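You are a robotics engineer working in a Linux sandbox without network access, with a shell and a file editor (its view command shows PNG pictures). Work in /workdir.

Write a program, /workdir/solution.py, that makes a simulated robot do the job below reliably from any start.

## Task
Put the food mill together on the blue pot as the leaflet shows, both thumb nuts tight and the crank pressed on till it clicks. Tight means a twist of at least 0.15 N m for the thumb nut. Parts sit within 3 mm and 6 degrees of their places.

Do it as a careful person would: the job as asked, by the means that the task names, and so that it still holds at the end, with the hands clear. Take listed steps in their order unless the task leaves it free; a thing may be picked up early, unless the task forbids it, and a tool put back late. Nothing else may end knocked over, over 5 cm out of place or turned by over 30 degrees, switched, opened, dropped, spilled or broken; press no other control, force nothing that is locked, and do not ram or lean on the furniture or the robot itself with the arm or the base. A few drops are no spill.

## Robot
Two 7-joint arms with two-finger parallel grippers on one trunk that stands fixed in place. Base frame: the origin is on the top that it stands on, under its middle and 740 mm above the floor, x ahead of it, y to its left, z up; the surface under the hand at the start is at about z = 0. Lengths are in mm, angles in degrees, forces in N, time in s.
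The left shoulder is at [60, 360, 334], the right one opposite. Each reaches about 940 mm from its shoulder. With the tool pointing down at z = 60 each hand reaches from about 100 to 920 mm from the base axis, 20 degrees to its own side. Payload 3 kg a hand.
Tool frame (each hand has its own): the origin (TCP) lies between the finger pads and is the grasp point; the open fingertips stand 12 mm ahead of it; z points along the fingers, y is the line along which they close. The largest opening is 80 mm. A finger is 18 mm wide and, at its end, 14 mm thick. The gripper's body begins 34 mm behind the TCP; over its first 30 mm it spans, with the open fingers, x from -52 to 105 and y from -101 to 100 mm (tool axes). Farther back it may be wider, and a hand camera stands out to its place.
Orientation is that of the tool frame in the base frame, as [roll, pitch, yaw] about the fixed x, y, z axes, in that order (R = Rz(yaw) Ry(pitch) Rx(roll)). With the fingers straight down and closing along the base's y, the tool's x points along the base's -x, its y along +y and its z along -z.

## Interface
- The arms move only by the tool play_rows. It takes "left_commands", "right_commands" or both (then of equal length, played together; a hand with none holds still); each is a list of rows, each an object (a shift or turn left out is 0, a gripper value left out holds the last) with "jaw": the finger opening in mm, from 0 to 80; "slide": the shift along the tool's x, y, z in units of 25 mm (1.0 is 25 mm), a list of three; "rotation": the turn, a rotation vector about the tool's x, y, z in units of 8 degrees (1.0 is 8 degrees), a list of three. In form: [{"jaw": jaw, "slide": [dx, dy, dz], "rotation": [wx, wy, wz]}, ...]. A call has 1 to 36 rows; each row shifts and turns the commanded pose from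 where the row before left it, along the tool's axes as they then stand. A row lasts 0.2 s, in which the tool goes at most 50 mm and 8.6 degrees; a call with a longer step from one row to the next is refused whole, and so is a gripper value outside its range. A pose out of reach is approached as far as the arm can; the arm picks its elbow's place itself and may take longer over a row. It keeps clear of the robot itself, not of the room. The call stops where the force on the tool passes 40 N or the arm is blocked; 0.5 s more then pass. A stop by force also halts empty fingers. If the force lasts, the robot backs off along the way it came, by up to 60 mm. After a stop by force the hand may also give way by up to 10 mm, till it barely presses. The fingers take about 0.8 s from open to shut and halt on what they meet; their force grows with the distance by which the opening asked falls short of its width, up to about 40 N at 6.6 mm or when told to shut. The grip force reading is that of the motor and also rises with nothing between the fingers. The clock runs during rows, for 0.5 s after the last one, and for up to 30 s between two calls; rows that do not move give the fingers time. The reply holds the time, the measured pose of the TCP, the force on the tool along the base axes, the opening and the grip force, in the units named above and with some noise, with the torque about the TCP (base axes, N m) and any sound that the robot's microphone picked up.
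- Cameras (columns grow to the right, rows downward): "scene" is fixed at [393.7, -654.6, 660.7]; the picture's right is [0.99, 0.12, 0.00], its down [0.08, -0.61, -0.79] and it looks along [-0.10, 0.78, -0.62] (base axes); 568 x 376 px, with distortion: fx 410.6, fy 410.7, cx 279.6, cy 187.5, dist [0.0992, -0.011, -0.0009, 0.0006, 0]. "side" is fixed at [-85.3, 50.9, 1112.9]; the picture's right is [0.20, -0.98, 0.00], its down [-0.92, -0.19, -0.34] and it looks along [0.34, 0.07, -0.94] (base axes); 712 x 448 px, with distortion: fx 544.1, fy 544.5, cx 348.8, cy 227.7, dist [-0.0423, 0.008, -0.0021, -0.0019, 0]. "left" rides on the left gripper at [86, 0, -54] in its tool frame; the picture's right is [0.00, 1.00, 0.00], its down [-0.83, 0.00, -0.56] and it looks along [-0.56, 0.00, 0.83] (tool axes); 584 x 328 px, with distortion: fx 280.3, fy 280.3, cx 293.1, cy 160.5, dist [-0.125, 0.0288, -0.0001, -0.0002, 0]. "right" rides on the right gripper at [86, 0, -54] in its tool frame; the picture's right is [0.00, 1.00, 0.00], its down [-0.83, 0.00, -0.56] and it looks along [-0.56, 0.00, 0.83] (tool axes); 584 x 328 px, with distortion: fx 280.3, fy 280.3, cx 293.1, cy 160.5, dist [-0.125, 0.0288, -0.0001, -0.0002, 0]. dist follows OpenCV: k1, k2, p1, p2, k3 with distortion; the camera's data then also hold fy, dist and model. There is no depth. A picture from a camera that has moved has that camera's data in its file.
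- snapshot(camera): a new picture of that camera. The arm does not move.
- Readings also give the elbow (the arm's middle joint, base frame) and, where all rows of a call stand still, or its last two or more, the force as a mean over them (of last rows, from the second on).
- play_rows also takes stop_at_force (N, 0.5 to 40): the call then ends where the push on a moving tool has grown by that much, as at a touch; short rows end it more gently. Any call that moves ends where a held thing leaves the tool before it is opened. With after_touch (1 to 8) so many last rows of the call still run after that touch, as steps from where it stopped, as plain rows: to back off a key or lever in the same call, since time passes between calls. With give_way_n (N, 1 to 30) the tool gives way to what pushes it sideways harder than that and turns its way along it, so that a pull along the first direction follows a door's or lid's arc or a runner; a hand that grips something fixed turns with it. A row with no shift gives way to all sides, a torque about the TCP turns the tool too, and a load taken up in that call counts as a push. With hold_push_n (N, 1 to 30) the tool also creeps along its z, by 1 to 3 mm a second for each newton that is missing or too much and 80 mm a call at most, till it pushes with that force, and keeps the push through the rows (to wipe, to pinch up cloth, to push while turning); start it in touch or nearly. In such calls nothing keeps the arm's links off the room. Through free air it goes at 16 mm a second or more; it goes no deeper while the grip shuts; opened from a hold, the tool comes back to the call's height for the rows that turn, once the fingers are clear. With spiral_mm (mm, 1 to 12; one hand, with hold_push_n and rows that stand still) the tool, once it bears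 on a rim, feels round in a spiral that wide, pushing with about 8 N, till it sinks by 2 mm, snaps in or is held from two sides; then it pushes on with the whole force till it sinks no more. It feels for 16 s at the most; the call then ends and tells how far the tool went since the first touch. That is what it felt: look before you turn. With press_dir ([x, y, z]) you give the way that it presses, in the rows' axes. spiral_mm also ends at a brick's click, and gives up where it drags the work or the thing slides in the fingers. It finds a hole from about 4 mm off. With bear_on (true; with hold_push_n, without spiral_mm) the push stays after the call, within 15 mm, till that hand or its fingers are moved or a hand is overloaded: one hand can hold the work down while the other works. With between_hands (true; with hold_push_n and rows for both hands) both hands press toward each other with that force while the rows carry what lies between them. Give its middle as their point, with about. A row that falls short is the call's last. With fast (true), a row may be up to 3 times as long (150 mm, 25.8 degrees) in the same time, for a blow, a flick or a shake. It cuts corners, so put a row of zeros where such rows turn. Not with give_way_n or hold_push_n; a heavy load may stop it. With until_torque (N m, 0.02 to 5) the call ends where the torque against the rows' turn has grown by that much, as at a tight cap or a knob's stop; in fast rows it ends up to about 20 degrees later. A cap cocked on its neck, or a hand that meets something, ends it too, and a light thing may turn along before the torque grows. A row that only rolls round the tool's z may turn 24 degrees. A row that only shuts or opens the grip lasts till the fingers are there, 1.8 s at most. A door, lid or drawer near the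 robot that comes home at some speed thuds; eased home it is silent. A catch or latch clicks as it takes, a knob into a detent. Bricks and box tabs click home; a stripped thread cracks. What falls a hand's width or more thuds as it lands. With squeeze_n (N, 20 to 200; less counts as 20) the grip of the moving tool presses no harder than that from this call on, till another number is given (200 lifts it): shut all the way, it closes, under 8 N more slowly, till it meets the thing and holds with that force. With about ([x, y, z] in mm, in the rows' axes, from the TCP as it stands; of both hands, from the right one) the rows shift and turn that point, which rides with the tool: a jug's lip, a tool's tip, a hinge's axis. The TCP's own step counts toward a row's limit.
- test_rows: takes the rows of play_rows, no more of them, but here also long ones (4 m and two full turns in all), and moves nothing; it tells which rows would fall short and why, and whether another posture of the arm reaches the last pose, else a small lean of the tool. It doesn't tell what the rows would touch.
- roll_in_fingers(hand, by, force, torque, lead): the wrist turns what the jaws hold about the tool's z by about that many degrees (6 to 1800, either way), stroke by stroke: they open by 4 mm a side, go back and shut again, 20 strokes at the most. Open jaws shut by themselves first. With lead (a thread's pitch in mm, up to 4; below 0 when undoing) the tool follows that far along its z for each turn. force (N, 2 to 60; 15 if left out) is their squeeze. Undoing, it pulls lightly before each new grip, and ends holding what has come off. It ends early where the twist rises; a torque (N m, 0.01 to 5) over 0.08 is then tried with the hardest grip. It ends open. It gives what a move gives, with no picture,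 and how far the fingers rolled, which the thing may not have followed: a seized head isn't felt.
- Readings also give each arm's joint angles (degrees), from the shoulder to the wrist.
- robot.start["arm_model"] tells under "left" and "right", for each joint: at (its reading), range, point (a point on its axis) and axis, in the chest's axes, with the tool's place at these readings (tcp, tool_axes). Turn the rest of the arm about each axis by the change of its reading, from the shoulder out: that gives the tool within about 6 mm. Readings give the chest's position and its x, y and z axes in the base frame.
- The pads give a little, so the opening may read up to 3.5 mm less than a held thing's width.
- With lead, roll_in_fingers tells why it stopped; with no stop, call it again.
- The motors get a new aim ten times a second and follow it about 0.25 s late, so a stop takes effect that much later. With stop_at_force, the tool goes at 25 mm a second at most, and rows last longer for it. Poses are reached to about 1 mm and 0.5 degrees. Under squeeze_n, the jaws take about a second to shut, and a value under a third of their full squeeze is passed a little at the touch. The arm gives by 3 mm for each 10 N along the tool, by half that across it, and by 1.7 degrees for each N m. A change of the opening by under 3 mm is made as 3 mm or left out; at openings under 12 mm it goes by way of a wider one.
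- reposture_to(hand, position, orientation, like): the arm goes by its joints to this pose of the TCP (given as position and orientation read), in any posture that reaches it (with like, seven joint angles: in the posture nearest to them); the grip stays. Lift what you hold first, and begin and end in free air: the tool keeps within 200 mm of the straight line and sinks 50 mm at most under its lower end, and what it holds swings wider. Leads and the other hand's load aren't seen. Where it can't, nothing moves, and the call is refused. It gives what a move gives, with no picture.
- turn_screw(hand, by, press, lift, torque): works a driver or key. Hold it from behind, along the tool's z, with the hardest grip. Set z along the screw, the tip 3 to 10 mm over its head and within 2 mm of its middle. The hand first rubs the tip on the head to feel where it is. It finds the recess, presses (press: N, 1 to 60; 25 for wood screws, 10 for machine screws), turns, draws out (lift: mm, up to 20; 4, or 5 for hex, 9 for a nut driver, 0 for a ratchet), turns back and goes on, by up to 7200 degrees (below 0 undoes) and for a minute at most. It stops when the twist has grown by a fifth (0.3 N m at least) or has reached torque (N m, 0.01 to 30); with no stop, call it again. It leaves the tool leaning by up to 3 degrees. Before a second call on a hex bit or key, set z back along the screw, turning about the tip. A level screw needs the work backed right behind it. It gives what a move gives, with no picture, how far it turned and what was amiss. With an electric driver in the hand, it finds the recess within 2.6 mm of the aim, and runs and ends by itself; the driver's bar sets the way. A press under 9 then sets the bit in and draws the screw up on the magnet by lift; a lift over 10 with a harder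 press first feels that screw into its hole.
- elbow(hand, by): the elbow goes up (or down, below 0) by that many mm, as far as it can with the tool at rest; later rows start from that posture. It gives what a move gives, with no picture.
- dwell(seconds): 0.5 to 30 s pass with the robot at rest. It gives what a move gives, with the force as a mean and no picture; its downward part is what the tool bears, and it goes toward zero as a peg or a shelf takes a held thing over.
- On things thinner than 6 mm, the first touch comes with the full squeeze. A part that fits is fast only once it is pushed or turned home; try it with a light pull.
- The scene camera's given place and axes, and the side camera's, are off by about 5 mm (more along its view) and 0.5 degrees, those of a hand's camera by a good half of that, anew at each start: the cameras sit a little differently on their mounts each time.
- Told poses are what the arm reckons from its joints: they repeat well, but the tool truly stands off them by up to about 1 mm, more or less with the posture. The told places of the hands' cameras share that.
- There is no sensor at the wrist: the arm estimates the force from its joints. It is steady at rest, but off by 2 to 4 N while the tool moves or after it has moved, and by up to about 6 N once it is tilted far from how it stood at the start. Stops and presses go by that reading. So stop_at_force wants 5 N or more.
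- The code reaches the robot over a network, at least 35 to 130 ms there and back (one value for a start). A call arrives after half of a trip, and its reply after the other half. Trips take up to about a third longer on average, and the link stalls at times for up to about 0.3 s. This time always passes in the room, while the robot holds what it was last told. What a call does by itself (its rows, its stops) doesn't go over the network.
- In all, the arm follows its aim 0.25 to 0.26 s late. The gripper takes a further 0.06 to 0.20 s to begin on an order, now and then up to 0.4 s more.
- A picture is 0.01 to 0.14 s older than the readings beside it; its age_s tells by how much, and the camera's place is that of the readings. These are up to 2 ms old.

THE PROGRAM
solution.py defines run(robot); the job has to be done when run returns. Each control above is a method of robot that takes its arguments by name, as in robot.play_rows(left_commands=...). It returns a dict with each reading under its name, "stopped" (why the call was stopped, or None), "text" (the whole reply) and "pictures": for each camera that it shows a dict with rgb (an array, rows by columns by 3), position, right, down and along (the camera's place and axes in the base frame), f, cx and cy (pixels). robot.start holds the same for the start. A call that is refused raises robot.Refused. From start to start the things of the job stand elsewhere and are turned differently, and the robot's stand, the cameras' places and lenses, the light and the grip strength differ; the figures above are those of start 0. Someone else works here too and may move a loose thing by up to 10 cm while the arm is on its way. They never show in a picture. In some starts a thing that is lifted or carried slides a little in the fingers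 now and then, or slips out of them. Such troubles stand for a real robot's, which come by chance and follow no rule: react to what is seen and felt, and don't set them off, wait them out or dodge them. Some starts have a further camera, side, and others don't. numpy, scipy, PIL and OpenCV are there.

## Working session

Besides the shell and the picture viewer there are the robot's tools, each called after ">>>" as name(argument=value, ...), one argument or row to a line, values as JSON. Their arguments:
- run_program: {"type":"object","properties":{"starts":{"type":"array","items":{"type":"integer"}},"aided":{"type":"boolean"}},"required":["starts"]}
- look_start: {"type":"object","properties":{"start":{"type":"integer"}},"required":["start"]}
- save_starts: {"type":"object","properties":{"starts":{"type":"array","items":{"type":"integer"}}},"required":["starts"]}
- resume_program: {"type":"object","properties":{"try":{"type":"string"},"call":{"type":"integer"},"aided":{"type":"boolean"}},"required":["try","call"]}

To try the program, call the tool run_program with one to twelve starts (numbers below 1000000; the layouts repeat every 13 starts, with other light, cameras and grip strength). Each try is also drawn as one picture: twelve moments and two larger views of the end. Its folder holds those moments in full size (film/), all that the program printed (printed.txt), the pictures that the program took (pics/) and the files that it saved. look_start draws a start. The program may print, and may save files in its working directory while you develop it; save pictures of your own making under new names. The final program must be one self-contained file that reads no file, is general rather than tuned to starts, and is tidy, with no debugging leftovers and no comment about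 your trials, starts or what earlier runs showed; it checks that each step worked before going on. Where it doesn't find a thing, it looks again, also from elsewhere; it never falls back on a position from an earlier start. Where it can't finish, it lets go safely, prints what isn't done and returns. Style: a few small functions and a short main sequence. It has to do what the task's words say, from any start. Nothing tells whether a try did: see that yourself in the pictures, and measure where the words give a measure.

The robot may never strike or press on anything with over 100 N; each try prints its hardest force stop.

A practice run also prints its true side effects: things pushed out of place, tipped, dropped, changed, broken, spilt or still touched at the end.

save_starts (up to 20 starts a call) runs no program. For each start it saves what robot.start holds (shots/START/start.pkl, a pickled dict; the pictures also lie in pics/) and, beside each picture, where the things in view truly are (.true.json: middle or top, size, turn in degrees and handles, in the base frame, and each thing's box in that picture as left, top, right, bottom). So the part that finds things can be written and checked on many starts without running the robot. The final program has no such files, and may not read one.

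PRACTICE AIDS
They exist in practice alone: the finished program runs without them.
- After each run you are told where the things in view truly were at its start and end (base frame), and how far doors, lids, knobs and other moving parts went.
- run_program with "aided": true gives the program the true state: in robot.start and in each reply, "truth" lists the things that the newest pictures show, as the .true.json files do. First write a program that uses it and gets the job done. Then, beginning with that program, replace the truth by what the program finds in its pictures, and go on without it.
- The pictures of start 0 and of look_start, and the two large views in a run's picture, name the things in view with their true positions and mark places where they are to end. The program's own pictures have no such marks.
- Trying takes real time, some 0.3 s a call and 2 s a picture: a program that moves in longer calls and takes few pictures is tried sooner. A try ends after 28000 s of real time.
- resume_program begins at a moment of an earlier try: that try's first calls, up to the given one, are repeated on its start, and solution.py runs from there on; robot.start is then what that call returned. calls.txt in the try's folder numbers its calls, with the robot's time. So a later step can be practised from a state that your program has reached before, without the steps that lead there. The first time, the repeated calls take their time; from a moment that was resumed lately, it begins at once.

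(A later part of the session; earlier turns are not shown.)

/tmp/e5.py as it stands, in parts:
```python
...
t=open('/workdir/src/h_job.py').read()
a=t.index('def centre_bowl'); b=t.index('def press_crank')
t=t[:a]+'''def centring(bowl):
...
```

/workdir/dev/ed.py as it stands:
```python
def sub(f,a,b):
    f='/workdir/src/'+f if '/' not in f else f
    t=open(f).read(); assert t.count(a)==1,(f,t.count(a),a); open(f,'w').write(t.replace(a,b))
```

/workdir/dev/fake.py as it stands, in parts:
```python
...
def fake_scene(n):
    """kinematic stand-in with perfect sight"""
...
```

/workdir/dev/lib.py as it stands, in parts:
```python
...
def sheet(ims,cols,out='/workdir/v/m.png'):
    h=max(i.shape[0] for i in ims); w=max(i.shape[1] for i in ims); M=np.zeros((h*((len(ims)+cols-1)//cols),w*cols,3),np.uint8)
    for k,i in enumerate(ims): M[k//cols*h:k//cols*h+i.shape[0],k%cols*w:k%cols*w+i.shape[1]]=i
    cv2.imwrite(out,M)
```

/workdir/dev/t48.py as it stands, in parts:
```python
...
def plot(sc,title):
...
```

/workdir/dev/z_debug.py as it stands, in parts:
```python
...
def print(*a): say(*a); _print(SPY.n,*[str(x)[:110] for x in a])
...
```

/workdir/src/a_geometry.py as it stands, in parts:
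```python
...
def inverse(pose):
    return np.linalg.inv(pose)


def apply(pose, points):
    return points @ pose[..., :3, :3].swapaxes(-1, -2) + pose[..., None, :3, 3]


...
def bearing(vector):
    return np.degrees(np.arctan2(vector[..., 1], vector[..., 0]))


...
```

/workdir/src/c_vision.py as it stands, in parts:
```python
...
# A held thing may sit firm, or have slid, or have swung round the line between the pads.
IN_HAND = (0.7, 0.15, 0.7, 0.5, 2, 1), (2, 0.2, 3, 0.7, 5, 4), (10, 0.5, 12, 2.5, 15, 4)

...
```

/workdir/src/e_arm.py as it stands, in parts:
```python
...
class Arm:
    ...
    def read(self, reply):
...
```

```bash
cd /workdir && cat src/h_*.py; cat dev/z_debug.py; cat dev/build.py
```

```text
# ---------------------------------------------------------------- handling

NUDGES = [(0, 0), (0, 0), *((r * np.cos(a), r * np.sin(a)) for r in (1.2, 2.4)
                            for a in np.radians([0, 180, 60, 240, 120, 300]))]


def rise(scene, arm):
    """Bring an arm up over everything on the table."""
    above, known = arm.overhead(arm.pose)[0], scene.leaflet.pose is not None
    if gap(arm.pose, above)[0] > 10 and not arm.stowed:
        for leg in known and route(arm, above, scene.obstacles(arm.load)) or arm.climb():
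            arm.follow(leg, exactly=False)
        if arm.pose[2, 3] < 330:
            raise Setback(f"the {arm.name} arm can't rise")


def park(scene, arm):
    rise(scene, arm)
    arm.stow()


def travel(scene, arm, goal):
    """Go to a pose: with a load by a low way if there is an easy one, else from overhead."""
    arm.tried.append(goal)
    obstacles = scene.obstacles(arm.load)
    legs = arm.load and route(arm, goal, obstacles, 0.3)
    if not legs:
        rise(scene, arm)
        arm.swing(goal)
        legs = route(arm, goal, obstacles)
    if not legs:
        raise Setback(f"there is no free way for the {arm.name} hand")
    for leg in legs:
        arm.follow(leg)


def approach(scene, arm, part, grip):
    """Bring the open hand near a part, looking at it on the way; returns the views."""
    arm.jaws(part.width + 24)
    travel(scene, arm, backed(part.pose @ grip, 90))
    views = [arm.look()]
    scene.track(part, views, ON_TABLE)
    arm.settle(backed(part.pose @ grip, 35))
    views.append(arm.look())
    scene.track(part, views[1:], ON_TABLE)
    scene.track(part, views, ON_TABLE)
    return views


def shut_on(arm, part):
    arm.jaws(0)
    if abs(arm.opening - part.width) > 4:
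        raise Setback(f"the fingers missed the {part.name}")


def grasp(arm, part, grip):
    tool = part.pose @ grip
    if arm.feel(tool, 3) and gap(arm.pose, tool)[0] > 3 and arm.feel(tool):
        raise Setback(f"the fingers met something beside the {part.name}")
    shut_on(arm, part)


def take(scene, arm, part, grip):
    approach(scene, arm, part, grip)
    grasp(arm, part, grip)
    error = (inverse(arm.pose) @ part.pose @ grip)[:3, 3] * (1, 0, 1)
    part.put(arm.pose @ frame(*error) @ inverse(grip), arm)
    arm.load, arm.held = part, part.local
    arm.move(backed(arm.pose, 45), 10)


def let_go(arm, part):
    if arm.load:
        part.put(part.pose)
    arm.jaws(part.width + 16)
    arm.move(arm.pose @ frame(*arm.pose[2, :3] * (45, 0, 45)), 10)


def shift(scene, part):
    """Set a part down on a free spot, from where it's easier to take."""
    (_, arm, grip, _), goal = plan_shift(scene, part)
    if not arm.load:
        take(scene, arm, part, grip)
    travel(scene, arm, raised(goal, 50) @ inverse(part.local))
    seen = scene.track_load(arm, arm.look())
    arm.feel(raised(goal, -1) @ inverse(part.local))
    if seen and (part.pose - goal)[2, 3] > 6:
        raise Setback(f"the {part.name} met something over the table")
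    let_go(arm, part)
    part.put(levelled(part.pose, part.shape.rests))
    park(scene, arm)


def clear_hands(scene):
    """Put down what the hands hold and take them away."""
    for arm in scene.arms:
        if arm.load:
            shift(scene, arm.load)
        if not arm.stowed:
            arm.jaws(arm.opening + 12)
            park(scene, arm)


def abandon(arm):
    """Lower what a hand still holds till it rests on something, and let go of it."""
    with contextlib.suppress(Setback, arm.robot.Refused):
        if arm.load and arm.feel(raised(arm.pose, -arm.pose[2, 3]), 4):
            let_go(arm, arm.load)


# ---------------------------------------------------------------- the steps

def aim(part, turn, height):
    """Where a part should be, so high over its seat, to go onto its mate."""
    place, mate = part.places()[turn], part.seat.mate
    if mate:
        level = (place - mate.pose)[2, 3] + part.seat.mouth
        off = (mate.pose @ frame(z=level) - place)[:2, 3]
        place = frame(*off * (0.5 if part.shape is BAR else 1)) @ place
    return raised(place, height)


def sight(scene, arm, part, needed=False):
    """Look at a held part and at what it goes onto."""
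    view, seat = arm.look(), part.seat
    if not scene.track_load(arm, view):
        raise Setback(f"the {part.name} has shifted in the fingers")
    scene.track(seat.base, [view], ON_POT if seat.base.seated else ON_TABLE, needed)
    if seat.mate:
        scene.track(seat.mate, [view], IN_BOWL)


def insert(scene, arm, part, turn):
    """Lower a held part onto its seat, trying a little to the side where it catches."""
    seat, hover = part.seat, HOVER - part.places()[turn][2, 3]
    caught = min(seat.mouth / 2, 7)
    travel(scene, arm, aim(part, turn, hover) @ inverse(part.local))
    sight(scene, arm, part, needed=True)
    for nudge in NUDGES:
        arm.feel(aim(part, turn, seat.mouth + 7) @ inverse(part.local), 5, 8)
        sight(scene, arm, part)
        start, end = (frame(*nudge) @ aim(part, turn, height) @ inverse(part.local)
                      for height in (seat.mouth + 3, seat.drop - 1.5))
        arm.settle(start)
        arm.feel(end)
        if (arm.pose - end)[2, 3] < caught + 1.5:
            sight(scene, arm, part)
            off = part.pose - aim(part, turn, seat.drop)
            if np.hypot(*off[:2, 3]) < 4 and off[2, 3] < caught and tilt(part.pose) < 5:
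                return
    raise Setback(f"the {part.name} won't go onto its seat")


def check_seat(scene, arm, part, turns):
    """Look whether a part sits on its seat at one of these turns, and not high or askew."""
    view, base = arm.look(), part.seat.base
    for turn in turns:
        part.put(aim(part, turn, 0), base)
        scene.track(base, [view], ON_POT, False)
        place, others = aim(part, turn, 0), scene.bodies(part)
        pose, score = fit(part.shape, place, [view], others, IN_BOWL)
        askew = fit(part.shape, place, [view], others, ASKEW)[1]
        if score > max(0.5, askew - 0.13) and gap(pose, place)[0] < 4.5:
            return part.put(frame(*pose[:2, 3], place[2, 3], bearing(pose[:3, 0])), base)
    part.put(None)
    raise Setback(f"the {part.name} doesn't sit on its seat")


def inspect(scene, part):
    """Look from above whether a part that isn't on the table has got onto its seat."""
    arm, (tool,) = plan_stroke(scene, np.r_[part.places()[0][:2, 3], HOVER + 35], 80, 1)
    arm.jaws(80)
    travel(scene, arm, tool)
    check_seat(scene, arm, part, range(part.seat.turns))


def make_room(scene):
    """Move the parts that would be hard to get at with the bowl on the pot."""
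    bowl = scene.bowl
    if any(thing.pose is None for thing in scene.things):
        raise Setback("not all things can be seen")
    for part in scene.things:
        if part.seat and part is not bowl and gap(part.pose, scene.pot.pose)[0] < 220:
            lying = bowl.pose
            bowl.put(bowl.places()[0])
            cost = min(grips_for(scene, arm, part)[1].min(initial=99) for arm in scene.arms)
            bowl.put(lying)
            if cost > 7:
                shift(scene, part)


def mount(scene, part):
    """Put a part onto its seat, first moving or turning it where no arm can do that at once."""
    if scene.pot.pose is None:
        raise Setback("the pot can't be seen")
    if part.pose is None:
        return inspect(scene, part)
    for dearest in (9, 14, np.inf, np.inf):
        found = plan_seating(scene, part)
        if found.cost < dearest:
            _, arm, grip, turn = found
            take(scene, arm, part, grip)
            insert(scene, arm, part, turn)
            let_go(arm, part)
            return check_seat(scene, arm, part, [turn])
        shift(scene, part)
    raise Setback(f"no arm can bring the {part.name} to its seat")


def turn_nut(arm, nut, degrees):
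    """Grip a nut, turn it clockwise along its thread and let go; returns the twist that it took.

    That twist is the fall of the reading as the fingers open, which is free of its drift.
    It's 0 for a stroke that meets no resistance, after which the reading is unsteady.
    """
    down = -arm.pose[2, :3]
    row = {"slide": (down * 4 / 360 / 25).tolist(), "rotation": (down * 4 / 8).tolist()}
    shut_on(arm, nut)
    resisted = arm.play([row] * int(degrees / 4), until_torque=0.2)
    if resisted:
        arm.play([row] * 2)
    twisting = arm.torque
    arm.jaws(36)
    return twisting - arm.torque if resisted else 0


def tighten(scene, nut):
    """Screw a nut down, stroke by stroke, till it's tight."""
    arm, stroke = plan_stroke(scene, nut.places()[0][:3, 3] + (0, 0, 9), 36, 28)
    middle, end = stroke[len(stroke) // 2], arm.polar(stroke[-1])[3]
    arm.jaws(36)
    travel(scene, arm, raised(middle, 50))
    scene.track(scene.bowl, [arm.look()], ON_POT)
    stroke[:, :2, 3] = nut.places()[0][:2, 3]
    arm.feel(middle, 4)
    excess = 0
    for _ in range(100):
        if arm.polar(arm.pose)[3] - end < 20:
            arm.follow(arm.sweep(arm.pose, stroke[0]))
        twisting = turn_nut(arm, nut, min(arm.polar(arm.pose)[3] - end, 48))
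        excess = max(0, excess + twisting - 0.16)
        if excess > 0.1:
            break
    else:
        raise Setback("the thumb nut doesn't come tight")
    nut.put(raised(nut.places()[0], -6), scene.bowl)
    arm.follow(arm.sweep(arm.pose, middle))
    arm.move(raised(middle, 50), 10)
    scene.track(scene.bowl, [arm.look()], ON_TABLE, False)


def centring(bowl):
    """The slide that brings the bowl to its place on the pot, and its size in mm."""
    place = min(bowl.places(), key=lambda place: gap(place, bowl.pose)[1])
    turn = wrap(bearing(place[:3, 0]) - bearing(bowl.pose[:3, 0]))
    slide = frame(*place[:2, 3], 0, turn) @ frame(*-bowl.pose[:2, 3])
    return slide, max(np.hypot(*(place - bowl.pose)[:2, 3]), abs(turn) / 1.7)


def centre_bowl(scene, allowed):
    """Slide the bowl back to its place on the pot if the work has walked it off."""
    bowl = scene.bowl
    if centring(bowl)[1] < allowed:
        return
    _, arm, grip, _ = plan(scene, bowl, bowl.pose[None], np.zeros(1), (45, 0), 47)
    for enough in (1.2, 1.3, 1.4, 1.6, 2, 2.5) if arm else ():
        scene.track_bowl_and_pot(approach(scene, arm, bowl, grip), 0.2)
        slide, size = centring(bowl)
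        if size < enough:
            return
        grasp(arm, bowl, grip)
        goal = slide @ arm.pose
        if not arm.feel(goal, 1):
            arm.settle(goal)
        bowl.put(slide @ bowl.pose, scene.pot)
        let_go(arm, bowl)
    raise Setback("the bowl can't be centred on the pot")


def press_crank(scene):
    """Press on the crank's hub with the shut fingers, harder each time, till it clicks."""
    arm, (tool,) = plan_stroke(scene, scene.crank.pose[:3, 3] + (0, 0, 40), 0, 1)
    if any(arm.clicked for arm in scene.arms):
        return
    travel(scene, arm, raised(tool, 50))
    scene.track(scene.bowl, [arm.look()], ON_POT)
    arm.jaws(0)
    tool[:2, 3] = scene.crank.pose[:2, 3] - 12 * tool[:2, 2]
    for force in (15, 25, 35, 40):
        arm.settle(tool)
        arm.feel(raised(tool, -16 - 0.8 * force), 1.5, force)
        arm.move(raised(tool, 10), 10)
        if arm.clicked:
            return scene.track(scene.bowl, [arm.look()], ON_POT, False)
    raise Setback("the crank doesn't click")


def attempt(scene, step, *arguments):
    """Do a step, starting afresh after each setback; returns whether it was done."""
    for arm in scene.arms:
        arm.tried.clear()
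    for tries in range(12):
        try:
            clear_hands(scene)
            if tries or not scene.surveys:
                scene.survey()
            step(scene, *arguments)
            return True
        except (Setback, scene.arms[0].robot.Refused) as setback:
            print("Setback:", setback)
    return False


def run(robot):
    scene = Scene(robot)
    steps = [("make room round the pot", make_room)]
    steps += [(f"put on the {part.name}", mount, part)
              for part in (scene.bowl, scene.disc, scene.paddle, scene.spacer, scene.bar)]
    for nut in scene.nuts:
        steps += [("put on a thumb nut", mount, nut), ("tighten it", tighten, nut)]
    steps += [("centre the bowl", centre_bowl, 0), ("put on the crank", mount, scene.crank),
              ("press it home", press_crank), ("check that the bowl is centred", centre_bowl, 2)]
    while steps and attempt(scene, *steps[0][1:]):
        steps.pop(0)
    if not attempt(scene, clear_hands):
        for arm in scene.arms:
            abandon(arm)
    print("Not done: " + ", ".join(step[0] for step in steps) if steps else "The mill is together.")
# ---- development only
import pickle, time
LOG=[]; TRUTH={}
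np.set_printoptions(precision=1,suppress=True,linewidth=200)
SHAPES={id(v):k for k,v in list(globals().items()) if isinstance(v,Shape)}
class Spy:
    def __init__(s,robot): s.r=robot; s.start=robot.start; s.Refused=robot.Refused; s.n=0; s.t=0; s.truth=[]; s.last=robot.start
    def __getattr__(s,k):
        def call(**a):
            s.n+=1; r=getattr(s.r,k)(**a); s.t=r.get('t',s.t)
            if 'left_position' in r: s.last=r
            if r.get('truth'): s.truth=r['truth']
            if r.get('stopped') and 'until_torque' not in a: say('  stop:',k,str(r['stopped'])[:90])
            if r.get('heard'): say('  heard',r['heard'])
            return r
        return call
LOGF=open('log.txt','w'); _print=print
def say(*a): _print(f'[{SPY.n} {SPY.t:.0f}s]',*a,file=LOGF,flush=True)
def print(*a): say(*a); _print(SPY.n,*[str(x)[:110] for x in a])
def desc(arm,T): p=arm.polar(T); return f'(r{p[1]:.0f} z{p[2]:.0f} s{p[3]:.0f} l{p[4]:.0f})'
_View=View
class View(_View):
    def __init__(s,picture,pose,in_front=()):
        _View.__init__(s,picture,pose,in_front); s.k=len(PICS)
        PICS.append(dict(pic={k:(cv2.imencode('.png',v)[1] if k=='rgb' and v.dtype==np.uint8 else v) for k,v in picture.items()},pose=pose,front=[(SHAPES.get(id(a),"FULL"),b) for a,b in in_front],call=SPY.n,truth=SPY.truth))
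PICS=[]
_fit=fit; QUIET=[0]
def fit(shape,pose,views,others,spread,pivot=None):
    p,sc=_fit(shape,pose,views,others,spread,pivot)
    if not QUIET[0]:
        LOG.append(dict(shape=SHAPES.get(id(shape),"FULL"),prior=pose,pose=p,score=sc,views=[v.k for v in views],others=[(SHAPES.get(id(a),"FULL"),b) for a,b in others],spread=spread,pivot=pivot,call=SPY.n))
        d=untwist(p@inverse(pose))[3:]
        say(f'    fit#{len(LOG)-1} {SHAPES.get(id(shape),"FULL")}{"*" if pivot is not None else ""} {sc:.2f} d',(p-pose)[:3,3],d,'at',p[:3,3],f'tilt {tilt(p):.1f}')
    return p,sc
_search=search
def search(shape,*a):
    QUIET[0]=1; p=_search(shape,*a); QUIET[0]=0
    say('  search',SHAPES.get(id(shape),"FULL"),None if p is None else f'{p[:3,3]} yaw {bearing(p[:3,0]):.0f} tilt {tilt(p):.0f}'); return p
_plan=plan
def plan(scene,part,goals,*a):
    p=_plan(scene,part,goals,*a)
    say('plan',part.name,'seat' if len(goals)<20 else 'shift',None if p.arm is None else f'{p.cost:.1f} {p.arm.name} {desc(p.arm,part.pose@p.grip)} -> {desc(p.arm,goals[p.goal]@p.grip)}'); return p
_feel=Arm.feel
def feel(s,goal,step=2,force=6):
    r=_feel(s,goal,step,force); say('  feel',r,'left',(goal-s.pose)[:3,3],'F',SPY.last[s.name+'_contact_force']); return r
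Arm.feel=feel
_jaws=Arm.jaws
def jaws(s,o):
    _jaws(s,o)
    if o==0 and STEP[0]!='tighten': say('  shut',s.opening)
Arm.jaws=jaws
_turn_nut=turn_nut
def turn_nut(arm,nut,deg):
    n=SPY.n; s=arm.polar(arm.pose)[3]; r=_turn_nut(arm,nut,deg)
    if SPY.n-n>3 or abs(r)>0.06: say(f'  turn {s-arm.polar(arm.pose)[3]:.0f}/{deg:.0f} twist {r:.2f} rest {arm.torque}',SPY.n-n,truth_of('thumb nut','mill bowl','enamel pot'))
    return r
def truth_of(*names): return [(x['name'][-4:],*x['centre'],x.get('yaw')) for n in names for x in SPY.truth if x['name']==n and (x['centre'][2]>30)]
_attempt=attempt
def attempt(scene,step,*a):
    STEP[0]=step.__name__; STEP[1]+=1
    if RESUME and STEP[1]<RESUME['step']: return True
    if RESUME and STEP[1]==RESUME['step']: load_scene(scene,RESUME)
    say('STEP',STEP[1],step.__name__,*[getattr(x,'name',x) for x in a],truth_of('mill bowl','enamel pot'))
    pickle.dump(save_scene(scene),open(f'scene_{SPY.n}.pkl','wb'))
    return _attempt(scene,step,*a)
STEP=['',0]; RESUME=None
def save_scene(sc):
    ts=[*sc.things,sc.bar_rest]
    return dict(step=STEP[1],call=SPY.n,things=[(t.local,None if t.carrier is None else ts.index(t.carrier)) for t in ts],table=sc.table,surveys=sc.surveys,mounts=[a.mount for a in sc.arms],start={k:v for k,v in SPY.start.items() if k in('arm_model','chest position')})
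def load_scene(sc,d):
    ts=[*sc.things,sc.bar_rest]
    for t,(l,c) in zip(ts,d['things']): t.local,t.carrier=l,None if c is None else ts[c]
    sc.table,sc.surveys=d['table'],d['surveys']
    for a,m in zip(sc.arms,d['mounts']): a.mount=m
_run=run
def run(robot):
    global SPY
    SPY=Spy(robot); t0=time.time()
    if RESUME: SPY.start={**RESUME['start'],**robot.start}
    try: _run(SPY)
    finally:
        print('END real',round(time.time()-t0),'cpu',round(time.process_time()))
        pickle.dump(dict(fits=LOG,pics=PICS),open('log.pkl','wb'))
_follow=Arm.follow
def follow(s,poses,**k):
    j0=s.joints; p0=s.pose
    try: _follow(s,poses,**k)
    except Setback as e:
        if 'fell short' in str(e):
            say('  SHORT from',p0[:3,3],j0,'to',poses[-1][:3,3],'n',len(poses),'at',s.pose[:3,3],s.joints,gap(s.pose,poses[-1]))
            print(SPY.last['text'][-400:]); print(SPY.test_rows(**{s.name+'_commands':s.rows(line(s.pose,poses[-1],20)[:36])})['text'])
        raise
Arm.follow=follow
_survey=Scene.survey; RECOVERS=[0]; MAXREC=10
class Quit(Exception): pass
def survey(scene):
    RECOVERS[0]+=1
    if RECOVERS[0]>MAXREC: raise Quit()
    _survey(scene)
Scene.survey=survey
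_run2=run
def run(robot):
    try: _run2(robot)
    except Quit: print('QUIT (debug limit)')
import glob,sys
parts=sorted(glob.glob('/workdir/src/[a-y]_*.py'))
text=''.join(open(f).read() for f in parts)
for extra in sys.argv[1:]: text+='\n\n'+open(extra).read()
open('/workdir/solution.py','w').write(text); print(len(text.splitlines()),'lines')
```

```bash
cd /workdir && cat dev/rand.py; cat dev/t48.py; cat dev/fake.py; ls dev; ls runs | tail -30
```

```text
exec(open('/workdir/dev/fake.py').read().split("if __name__")[0])
def shuffled(seed):
    rng=np.random.default_rng(seed); sc=fake_scene(seed%13)
    small=[sc.disc,sc.crank,sc.paddle,*sc.nuts,sc.spacer]; big=[sc.pot,sc.bowl,sc.bar]
    spots=np.array([t.pose[:2,3] for t in [*small,sc.bar]]); old={t:t.pose for t in big+small}
    for t in big+small: t.put(None)
    sc.bar_rest.put(None)
    for t in big+small:
        tree=cKDTree(sc.points(t)[:,:2])
        for k in range(3000):
            if t in big: xy=old[t][:2,3]+rng.uniform(-35,35,2); yaw=rng.uniform(-15,15) if t is sc.bar else rng.uniform(0,360)
            else: xy=spots[rng.integers(len(spots))]+rng.uniform(-90,90,2); yaw=rng.uniform(0,360)
            P=frame(*xy,0,yaw)@frame(*-old[t][:2,3])@old[t]
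            foot=min(np.linalg.norm(xy-a.foot[:2]) for a in sc.arms); pts=apply(P,t.shape.points)[:,:2]
            if tree.query(pts)[0].min()>25 and (t in big or 160<foot<720) and np.linalg.norm(xy)>130 and sc.table[cells_of(pts)].all(): break
        else: P=old[t]
        t.put(P)
        if t is sc.bar: sc.bar_rest.put(raised(P,-14))
    return sc
if __name__=='__main__':
    for n in range(int(sys.argv[1]),int(sys.argv[2])): print('layout',n,n%13); play_job(shuffled(n))
exec(open('/workdir/dev/rand.py').read().rsplit("if __name__",1)[0])
def plot(sc,title):
    im=np.full((450,650,3),255,np.uint8); f=lambda p:(np.c_[325-p[:,1]/2.6,380-p[:,0]/2.6]).astype(int)
    for x,y in f(CORNER+CELL*np.argwhere(sc.table)[::7]):
        if 0<=x<650 and 0<=y<450: im[y,x]=(150,200,230)
    cols=[(0,0,0),(150,150,150),(255,0,0),(0,0,255),(0,150,0),(200,0,200),(0,120,255),(120,120,0),(0,0,0),(0,0,0),(0,200,200),(90,60,30)]
    for (sh,P),c in zip(sc.bodies(),cols):
        for x,y in f(apply(P,sh.points)):
            if 0<=x<650 and 0<=y<450: im[y,x]=c
    cv2.putText(im,title,(5,18),0,.6,(0,0,0),2); return im
if __name__=='__main__':
    ims=[]
    for n in map(int,sys.argv[1:]):
        sc=shuffled(n); ims.append(plot(sc,str(n)))
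    sheet(ims,3)
exec(open('/workdir/dev/bundle.py').read())
import json
NAMES={'leaflet':'leaflet','pot':'enamel pot','bowl':'mill bowl','sieve disc':'sieve disc','paddle':'mill paddle','spacer':'spacer sleeve','cross bar':'cross bar','thumb nut':'thumb nut','crank':'mill crank'}
class Fake:
    Refused=KeyError
    def __init__(s,start): s.start=start
def fake_scene(n):
    """kinematic stand-in with perfect sight"""
    d=survey_data(100+(n-9)%13) if (n-9)%13<12 else None
    if d is None:
        st=pickle.load(open(f'shots/{n}/start.pkl','rb')); th={}
        for f in glob.glob(f'/workdir/shots/{n}/pics/*.true.json'):
            for t in json.load(open(f))['things']: th[(t['name'],tuple(t['centre']))]=t
        truth=list(th.values())
    else: st,truth=d['start'],d['truth']
    sc=Scene(Fake(st)); left=list(truth)
    for t in sc.things:
        k=next(x for x in left if x['name']==NAMES[t.name]); left.remove(k); t.put(truth_pose(k))
    sc.bar_rest.put(raised(sc.bar.pose,-14)); sc.surveys=1
    L=sc.leaflet.pose
    try: sc.table=pickle.load(open('v/tables.pkl','rb'))[n]
    except Exception: sc.table=np.zeros(CELLS,bool); sc.table[55:260,90:410]=True
    return sc
def _follow(self,poses,*a,**k):
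    for p in poses:
        for q in line(self.pose,p,40,9):
            self.joints=self.solve(self.solve(self.joints[None],q[None]),q[None])[0]
        self.pose=p
    if not np.isfinite(self.posture(self.joints[None],self.pose[None])[0][0]): print('    !! short',self.name,self.pose[:3,3],self.joints)
Arm.follow=_follow
def _reposture(s,T,j):
    if s.load and VERB: print('    (overhead carry)',s.load.name)
    j=np.array(j,float)[None]
    for i in range(3): j=s.solve(j,T[None])
    s.joints=j[0]; s.pose=T
Arm.reposture=_reposture
def why(arm,starts,joints,stages,opening,obs):
    for tools in arm.sweep(starts,stages[0],8): joints=arm.solve(joints,tools)
    out=[[] for _ in joints]
    for tools in stages:
        joints=arm.solve(arm.solve(joints,tools),tools); c,links=arm.posture(joints,tools); B=arm.hand_balls(opening)
        rl=(obs.query(links)[0]-56).min(1); C=apply(tools,B[:,:3]); rh=obs.query(C)[0]-B[:,3]; rt=(C[...,2]-B[:,3]).min(1)
        for k in range(len(joints)): out[k].append((c[k],rl[k],rh[k].min(),rt[k],rh[k].argmin()))
    return [f'{desc(arm,stages[-1][k])} strain {max(x[0] for x in o):.1f} links {min(x[1] for x in o):.0f} hand {min(x[2] for x in o):.0f} at {B[min(o,key=lambda x:x[2])[4]].round()} table {min(x[3] for x in o):.0f} j {joints[k].round()}' for k,o in enumerate(out)],np.array([min(min(x[1],x[2],x[3]) for x in o) for o in out])
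Arm.feel=lambda s,g,step=2,force=6:(s.follow([g]),False)[1]
def _jaws(s,o):
    if o>0: s.load=None
    s.opening=min(o,80) if o>0 else getattr(s,'expect',0)
Arm.jaws=_jaws; Arm.look=lambda s:None
Scene.track=lambda *a,**k:None; Scene.track_load=lambda *a:True
_grasp=grasp
def grasp(arm,part,grip): arm.expect=part.width; _grasp(arm,part,grip)
def check_seat(scene,arm,part,turn): part.put(aim(part,turn[0],0),part.seat.base)
def desc(arm,T): p=arm.polar(T); return f'(r{p[1]:.0f} z{p[2]:.0f} s{p[3]:.0f} l{p[4]:.0f})'
_plan=plan
def plan(scene,part,goals,*a):
    t=time.time(); p=_plan(scene,part,goals,*a)
    if VERB and (p.cost>6 or len(goals)>20): print('   ',part.name,'seat' if len(goals)<20 else 'shift',f'{time.time()-t:.1f}s',None if p.arm is None else f'{p.cost:.1f} {p.arm.name} {desc(p.arm,part.pose@p.grip)} -> {desc(p.arm,goals[p.goal]@p.grip)}')
    return p
VERB=True
def play_job(sc):
    for arm in sc.arms:
        for leg in arm.climb(): arm.follow(leg)
    clear_hands(sc)
    try: make_room(sc)
    except Setback as e: print('    SETBACK',e)
    for part in (sc.bowl,sc.disc,sc.paddle,sc.spacer,sc.bar,*sc.nuts,sc.crank):
        try:
            clear_hands(sc); [a.tried.clear() for a in sc.arms]
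            if part is sc.crank:
                f=plan(sc,sc.bowl,sc.bowl.pose[None],np.zeros(1),(45,0),47); approach(sc,f.arm,sc.bowl,f.grip); clear_hands(sc)
            mount(sc,part)
            if part in sc.nuts:
                clear_hands(sc); arm,st=plan_stroke(sc,part.places()[0][:3,3]+(0,0,9),40,28); (len(st)<28 or tilt(st[0]@DOWN)>1) and print('    stroke',arm.name,len(st)*8,desc(arm,st[0])); arm.jaws(40); travel(sc,arm,raised(st[len(st)//2],50))
        except Setback as e:
            print('    SETBACK',e); part.put(part.places()[0],part.seat.base)
            for arm in sc.arms:
                arm.load=None
                for leg in arm.climb(): arm.follow(leg)
if __name__=='__main__':
    for n in map(int,sys.argv[1:]): print('layout',n); play_job(fake_scene(n))
base.py
build.py
bundle.py
ctx.sh
dump.py
e1.py
e10.py
e11.py
e12.py
e2.py
e3.py
e4.py
e5.py
e6.py
e7.py
e8.py
e9.py
ed.py
fake.py
h.py
handview.py
lib.py
meas.py
mont.py
mos.py
p40.py
rand.py
s1.py
show2.py
showfit.py
sol_debug_042.py
t1.py
t10.py
t11.py
t12.py
t13.py
t14.py
t15.py
t16.py
t17.py
t18.py
t19.py
t2.py
t20.py
t20b.py
t21.py
t22.py
t23.py
t24.py
t25.py
t26.py
t27.py
t28.py
t29.py
t3.py
t30.py
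t31.py
t32.py
t33.py
t34.py
t35.py
t4.py
t40.py
t41.py
t42.py
t43.py
t44.py
t45.py
t46.py
t47.py
t48.py
t49.py
t5.py
t5b.py
t6.py
t7.py
t8.py
t9.py
x.py
x1.py
x2.py
x3.py
z_debug.py
040_start38
041_start27
041_start35
041_start36
041_start37
042_start39
042_start41
042_start42
042_start43
042_start44
042_start45
042_start46
042_start47
042_start48
042_start49
042_start50
042_start51
043_start39
044_start52
044_start53
044_start54
044_start55
044_start56
044_start57
044_start58
044_start59
044_start60
044_start61
044_start62
044_start63
```

```bash
cd /workdir && export OMP_NUM_THREADS=1 OPENBLAS_NUM_THREADS=1 && cat dev/ed.py && python - <<'E'
exec(open('dev/ed.py').read())
sub('src/c_vision.py',"IN_HAND = (0.7, 0.15, 0.7, 0.5, 2, 1), (2, 0.2, 3, 0.7, 5, 4), (10, 0.5, 12, 2.5, 15, 4)","IN_HAND = (0.7, 0.15, 0.7, 0.5, 2, 1), (2, 0.2, 3, 0.7, 5, 6), (10, 0.5, 12, 2.5, 15, 8)")
E
cat > dev/t50.py <<'E'
exec(open('/workdir/dev/t48.py').read().rsplit("if __name__",1)[0])
ims=[cv2.resize(plot(fake_scene(n),str(n)),None,fx=.7,fy=.7,interpolation=cv2.INTER_AREA) for n in range(13)]
sheet(ims,4)
E
python dev/t50.py; grep -n "def sheet" -A8 dev/*.py | head -20
```

```text
def sub(f,a,b):
    f='/workdir/src/'+f if '/' not in f else f
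    t=open(f).read(); assert t.count(a)==1,(f,t.count(a),a); open(f,'w').write(t.replace(a,b))
dev/lib.py:21:def sheet(ims,cols,out='/workdir/v/m.png'):
dev/lib.py-22-    h=max(i.shape[0] for i in ims); w=max(i.shape[1] for i in ims); M=np.zeros((h*((len(ims)+cols-1)//cols),w*cols,3),np.uint8)
dev/lib.py-23-    for k,i in enumerate(ims): M[k//cols*h:k//cols*h+i.shape[0],k%cols*w:k%cols*w+i.shape[1]]=i
dev/lib.py-24-    cv2.imwrite(out,M)
```

View /workdir/v/m.png

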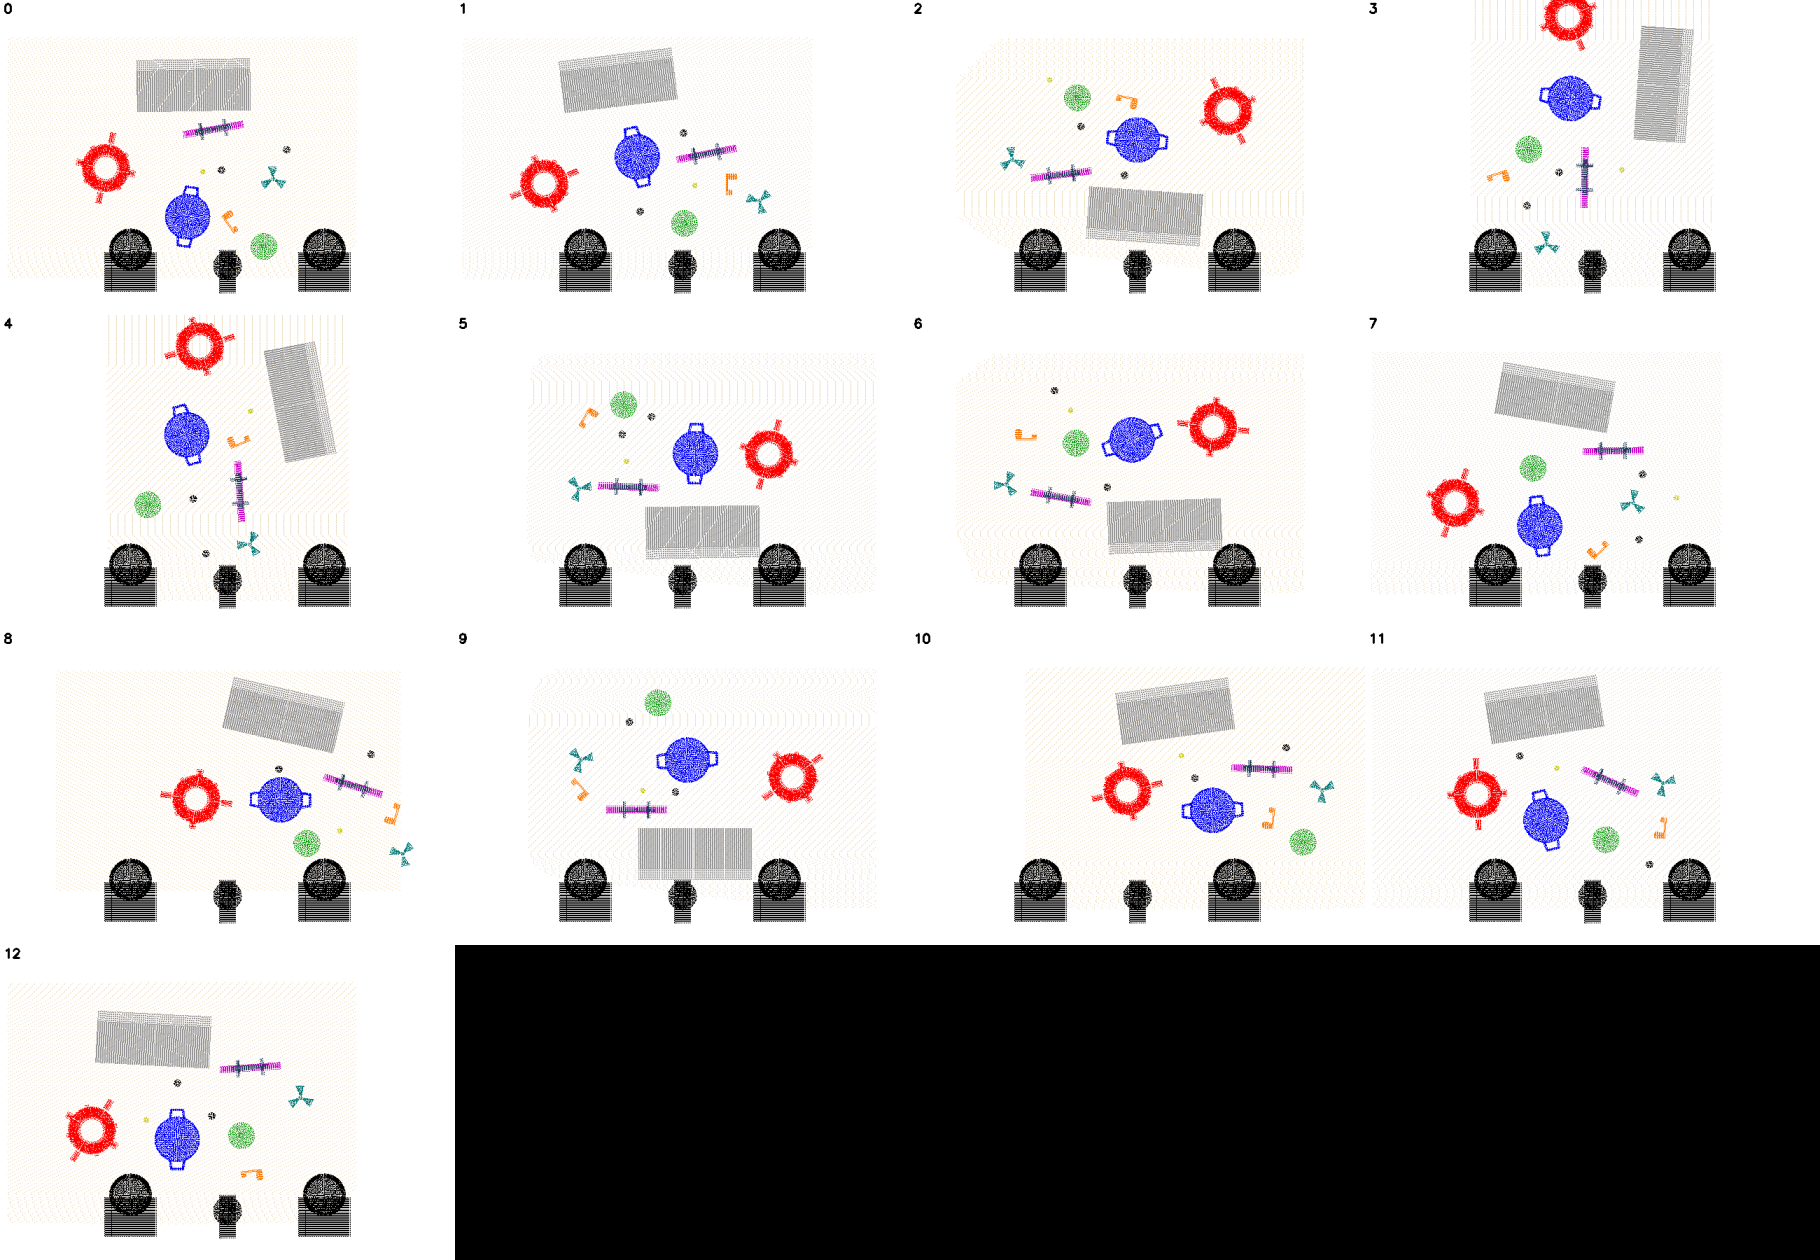

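```bash
cd /workdir && export OMP_NUM_THREADS=1 OPENBLAS_NUM_THREADS=1 && cat > dev/t51.py <<'E'
exec(open('/workdir/dev/rand.py').read().rsplit("if __name__",1)[0])
for n in range(13):
    sc=fake_scene(n); L=inverse(sc.leaflet.pose)@sc.bar.pose
    ts=[*sc.things,sc.bar_rest]; P={t:apply(t.pose,t.shape.points)[:,:2] for t in ts}
    gaps=sorted((round(cKDTree(P[a]).query(P[b])[0].min()),a.name,b.name) for a,b in itertools.combinations(ts,2) if {a,b}!={sc.bar,sc.bar_rest})[:4]
    print(n,'bar in leaflet',(L[:2,3]+(0,96)).round(),round(bearing(L[:3,0])),gaps)
E
python dev/t51.py; cat v/ra.txt v/rb.txt | grep -B4 SETBACK | head -90
```

```text
0 bar in leaflet [ 70. -69.] 9 [(33, 'leaflet', 'bar rest'), (41, 'leaflet', 'cross bar'), (44, 'pot', 'crank'), (49, 'thumb nut', 'spacer')]
1 bar in leaflet [ 292. -215.] 4 [(53, 'thumb nut', 'bar rest'), (58, 'crank', 'bar rest'), (62, 'crank', 'paddle'), (62, 'pot', 'cross bar')]
2 bar in leaflet [319. -37.] 11 [(33, 'pot', 'crank'), (39, 'leaflet', 'thumb nut'), (43, 'pot', 'thumb nut'), (44, 'cross bar', 'paddle')]
3 bar in leaflet [ 366. -171.] 3 [(57, 'thumb nut', 'bar rest'), (65, 'sieve disc', 'crank'), (71, 'cross bar', 'thumb nut'), (80, 'sieve disc', 'thumb nut')]
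4 bar in leaflet [ 282. -187.] -7 [(45, 'cross bar', 'paddle'), (50, 'cross bar', 'crank'), (69, 'pot', 'crank'), (82, 'leaflet', 'spacer')]
5 bar in leaflet [272. -77.] -3 [(27, 'cross bar', 'paddle'), (47, 'leaflet', 'bar rest'), (49, 'sieve disc', 'thumb nut'), (51, 'sieve disc', 'thumb nut')]
6 bar in leaflet [381. -24.] -12 [(44, 'leaflet', 'thumb nut'), (46, 'pot', 'sieve disc'), (53, 'cross bar', 'paddle'), (61, 'leaflet', 'cross bar')]
7 bar in leaflet [246. -62.] 11 [(41, 'leaflet', 'bar rest'), (54, 'paddle', 'thumb nut'), (55, 'pot', 'sieve disc'), (56, 'leaflet', 'cross bar')]
8 bar in leaflet [ 310. -101.] -4 [(19, 'pot', 'thumb nut'), (56, 'cross bar', 'crank'), (58, 'pot', 'sieve disc'), (67, 'pot', 'bowl')]
9 bar in leaflet [218. -68.] 0 [(29, 'crank', 'paddle'), (31, 'pot', 'thumb nut'), (36, 'spacer', 'bar rest'), (39, 'leaflet', 'bar rest')]
10 bar in leaflet [ 288. -161.] -10 [(41, 'pot', 'thumb nut'), (52, 'thumb nut', 'bar rest'), (57, 'cross bar', 'thumb nut'), (63, 'leaflet', 'bowl')]
11 bar in leaflet [ 200. -206.] -33 [(48, 'leaflet', 'thumb nut'), (64, 'cross bar', 'paddle'), (74, 'leaflet', 'bowl'), (80, 'crank', 'paddle')]
12 bar in leaflet [364.  11.] 7 [(42, 'leaflet', 'cross bar'), (44, 'pot', 'spacer'), (48, 'leaflet', 'thumb nut'), (60, 'pot', 'thumb nut')]
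layout 0 0
    cross bar seat 0.5s None
    cross bar shift 0.5s None
    cross bar shift 0.5s None
    SETBACK no arm can move the cross bar
--
    crank seat 0.4s None
    crank shift 0.9s 20.7 left (r495 z19 s-32 l-31) -> (r543 z32 s66 l60)
    (overhead carry) crank
layout 3 3
    SETBACK there is no free way for the left hand
--
    crank seat 0.7s None
    crank shift 1.4s 15.3 right (r490 z19 s117 l-31) -> (r416 z31 s-11 l60)
layout 16 3
    paddle seat 2.5s 6.5 left (r212 z82 s-68 l45) -> (r634 z149 s-88 l45)
    SETBACK there is no free way for the left hand
--
    sieve disc shift 4.1s 7.1 left (r678 z23 s-124 l0) -> (r488 z23 s-130 l0)
    cross bar seat 0.4s None
    cross bar shift 0.4s None
    cross bar shift 0.4s None
    SETBACK no arm can move the cross bar
--
    spacer seat 19.4s 6.9 right (r320 z17 s-36 l30) -> (r506 z135 s-59 l30)
    cross bar seat 0.5s None
    cross bar shift 0.6s None
    cross bar shift 0.6s None
    SETBACK no arm can move the cross bar
--
    crank shift 0.9s None
    crank shift 0.4s None
    crank shift 0.5s None
    crank shift 0.4s None
    SETBACK no arm can move the crank
--
    crank shift 0.2s None
    crank shift 0.2s None
    crank shift 0.2s None
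    crank shift 0.2s None
    SETBACK no arm can move the crank
--
    crank shift 0.2s None
    crank shift 0.2s None
    crank shift 0.2s None
    crank shift 0.2s None
    SETBACK no arm can move the crank
```

```bash
cd /workdir && export OMP_NUM_THREADS=1 OPENBLAS_NUM_THREADS=1 && cp -r src src_bak5 && python dev/t48.py 0 26 20 27 47 3 && grep -c layout v/ra.txt v/rb.txt; awk '/^layout/{l=$0} /SETBACK/{print l, $0}' v/ra.txt v/rb.txt; grep -n "BAR\|bar" runs/044_start58/log.txt | head -50
```

```text
v/ra.txt:25
v/rb.txt:26
layout 0 0     SETBACK no arm can move the cross bar
layout 3 3     SETBACK there is no free way for the left hand
layout 16 3     SETBACK there is no free way for the left hand
layout 20 7     SETBACK no arm can move the cross bar
layout 26 0     SETBACK no arm can move the cross bar
layout 27 1     SETBACK no arm can move the crank
layout 47 8     SETBACK no arm can move the crank
layout 47 8     SETBACK no arm can move the crank
8:[55 77s]   search BAR [309.1 283.2  14. ] yaw 80 tilt 0
26:[113 200s]   search BAR [308.7 283.3  14. ] yaw 80 tilt 0
36:[155 287s]   search BAR [308.6 282.5  14. ] yaw 80 tilt 0
46:[197 370s]   search BAR [308.3 282.9  14. ] yaw 80 tilt 0
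134:[336 647s]   search BAR [308.7 283.   14. ] yaw 80 tilt 0
167:[362 716s] STEP 6 mount cross bar [('bowl', 525.0, 21.0, 108.0, 20.0), (' pot', 524.0, 22.0, 45.0, 20.0)]
168:[367 728s] plan cross bar seat 1.7 right (r689 z26 s11 l0) -> (r600 z147 s-20 l0)
169:[372 740s]     fit#87 BAR 0.89 d [2.1 0.1 2.3] [-0.6  0.1  0.2] at [310.8 283.1  16.3] tilt 0.6
170:[375 742s]     fit#88 BAR 0.91 d [-0.  -0.1  1.2] [-0.3  0.   0. ] at [310.8 282.9  15.2] tilt 0.3
171:[375 742s]     fit#89 BAR 0.91 d [0.  0.1 1.4] [-0.3 -0.  -0. ] at [310.8 283.1  15.4] tilt 0.3
176:[379 752s] Setback: the cross bar slipped out of the fingers
182:[426 819s]   search BAR [435.  161.1   0. ] yaw 49 tilt 0
185:[426 819s] plan cross bar seat None
186:[426 819s] plan cross bar shift None
187:[426 819s] plan cross bar shift None
188:[426 819s] Setback: no arm can move the cross bar
191:[468 901s]   search BAR [435.6 162.2   0. ] yaw 50 tilt 0
197:[468 901s] plan cross bar seat 4.3 left (r426 z17 s77 l45) -> (r578 z153 s55 l45)
198:[473 940s]     fit#94 BAR 0.93 d [ 0.8 -0.3  0.5] [-0.   0.1 -0.4] at [436.4 162.    0.5] tilt 0.1
199:[476 943s]     fit#95 BAR 0.93 d [ 0.1 -0.2  0.2] [ 0.  -0.  -0.1] at [436.5 161.8   0.2] tilt 0.0
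200:[476 943s]     fit#96 BAR 0.93 d [-0.   0.1  0.3] [-0.  -0.   0.1] at [436.4 161.9   0.3] tilt 0.0
203:[483 955s]     fit#97 BAR* 0.80 d [-0.1  0.2 -1.1] [ 0.2  0.2 -0.2] at [523.1  20.2 194.8] tilt 0.4
204:[483 955s]     fit#98 BAR* 0.80 d [-0.1  0.2 -2. ] [ 0.1  0.9 -0.2] at [523.1  20.2 194. ] tilt 0.9
205:[483 955s]     fit#99 BAR* 0.80 d [-0.1  0.3 -2.1] [-0.   0.9 -0.2] at [523.1  20.2 193.8] tilt 1.0
209:[485 957s]     fit#102 BAR* 0.81 d [-0.1  0.3 -1. ] [ 0.3  0.3 -0.1] at [523.4  20.3 179.4] tilt 0.0
210:[485 957s]     fit#103 BAR* 0.82 d [-0.   0.3 -1.8] [ 0.2  0.8 -0.1] at [523.4  20.3 178.7] tilt 0.5
211:[485 957s]     fit#104 BAR* 0.82 d [-0.   0.3 -1.9] [ 0.2  0.9 -0.1] at [523.5  20.3 178.5] tilt 0.6
215:[490 965s]     fit#107 BAR* 0.79 d [-0.1  0.2 -0.7] [ 0.3  0.2 -0.2] at [523.1  19.8 134.6] tilt 0.0
216:[490 965s]     fit#108 BAR* 0.80 d [-0.3  0.1 -2.4] [-0.   1.4 -0.2] at [522.9  19.7 132.9] tilt 1.2
217:[490 965s]     fit#109 BAR* 0.81 d [ 0.4  0.4 -1.3] [-0.3  0.8 -0.1] at [523.6  20.  134.1] tilt 0.8
220:[493 968s]     fit#112 BARRED_BOWL 0.78 d [-0.1  0.4  0.6] [0.2 0.2 0.3] at [523.5  20.5  60.6] tilt 0.3
221:[493 968s]     fit#113 BAR 0.80 d [-0.1  0.3  0. ] [ 0.  -0.2  0.2] at [523.2  20.1 135.6] tilt 0.2
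222:[493 968s]     fit#114 BAR 0.81 d [-0.3  0.1  0.9] [-0.1 -1.   0.1] at [523.   20.  136.4] tilt 1.0
233:[513 1015s]     fit#121 BARRED_BOWL 0.71 d [1.3 0.6 0.5] [ 0.  -0.1  0.3] at [524.8  21.1  60.5] tilt 0.1
238:[515 1018s]     fit#125 BARRED_BOWL 0.69 d [ 0.  -0.2  0.6] [ 0.  -0.1 -0. ] at [524.8  21.   60.6] tilt 0.1
245:[521 1023s]     fit#129 BARRED_BOWL 0.68 d [-0.2 -0.1  0.5] [-0. -0.  0.] at [524.7  20.9  60.5] tilt 0.1
252:[526 1028s]     fit#133 BARRED_BOWL 0.70 d [0.  0.  0.3] [ 0.  -0.1 -0. ] at [524.7  20.9  60.3] tilt 0.1
259:[531 1033s]     fit#137 BARRED_BOWL 0.68 d [0.4 0.1 0.4] [-0.  0. -0.] at [525.1  21.1  60.4] tilt 0.0
264:[536 1038s]     fit#141 BARRED_BOWL 0.64 d [-0.6  0.1  0.4] [0.1 0.  0.1] at [524.6  21.1  60.4] tilt 0.1
265:[539 1042s]     fit#142 BARRED_BOWL 0.72 d [0.5 0.  0.4] [ 0.1 -0.1  0.1] at [525.1  21.1  60.4] tilt 0.1
269:[549 1065s]     fit#145 BARRED_BOWL 0.75 d [-1.9  0.4  0.4] [ 0.2  0.3 -0.4] at [523.2  21.5  60.4] tilt 0.3
279:[730 1439s]     fit#146 BARRED_BOWL 0.73 d [-1.2  3.7  0.9] [ 0.3  0.4 -2.6] at [522.   25.2  60.9] tilt 0.5
290:[749 1478s]     fit#153 BARRED_BOWL 0.83 d [ 0.3 -0.1 -0.1] [ 1.  -0.2  0.4] at [522.4  25.   59.9] tilt 1.0
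295:[751 1481s]     fit#157 BARRED_BOWL 0.85 d [-0.1 -0.4 -0.6] [ 0.9  0.1 -0.1] at [522.3  24.6  59.4] tilt 0.9
302:[756 1486s]     fit#161 BARRED_BOWL 0.86 d [-0.1 -0.  -0.6] [1. 0. 0.] at [522.2  24.6  59.4] tilt 1.0
309:[761 1491s]     fit#165 BARRED_BOWL 0.86 d [-0.1 -0.  -0.5] [ 0.9  0.1 -0. ] at [522.1  24.6  59.5] tilt 0.9
316:[767 1496s]     fit#169 BARRED_BOWL 0.85 d [ 0.1 -0.1 -0.5] [ 0.9 -0.1  0.1] at [522.2  24.4  59.5] tilt 0.9
323:[772 1501s]     fit#173 BARRED_BOWL 0.85 d [ 0.2  0.2 -0.4] [ 0.9 -0.1 -0. ] at [522.4  24.6  59.6] tilt 0.9
330:[776 1505s]     fit#177 BARRED_BOWL 0.85 d [-0.1 -0.2 -0.5] [0.9 0.  0. ] at [522.3  24.4  59.5] tilt 0.9
337:[782 1511s]     fit#181 BARRED_BOWL 0.84 d [ 0.2  0.5 -0.1] [ 1.  -0.2  0.1] at [522.6  25.   59.9] tilt 1.0
```

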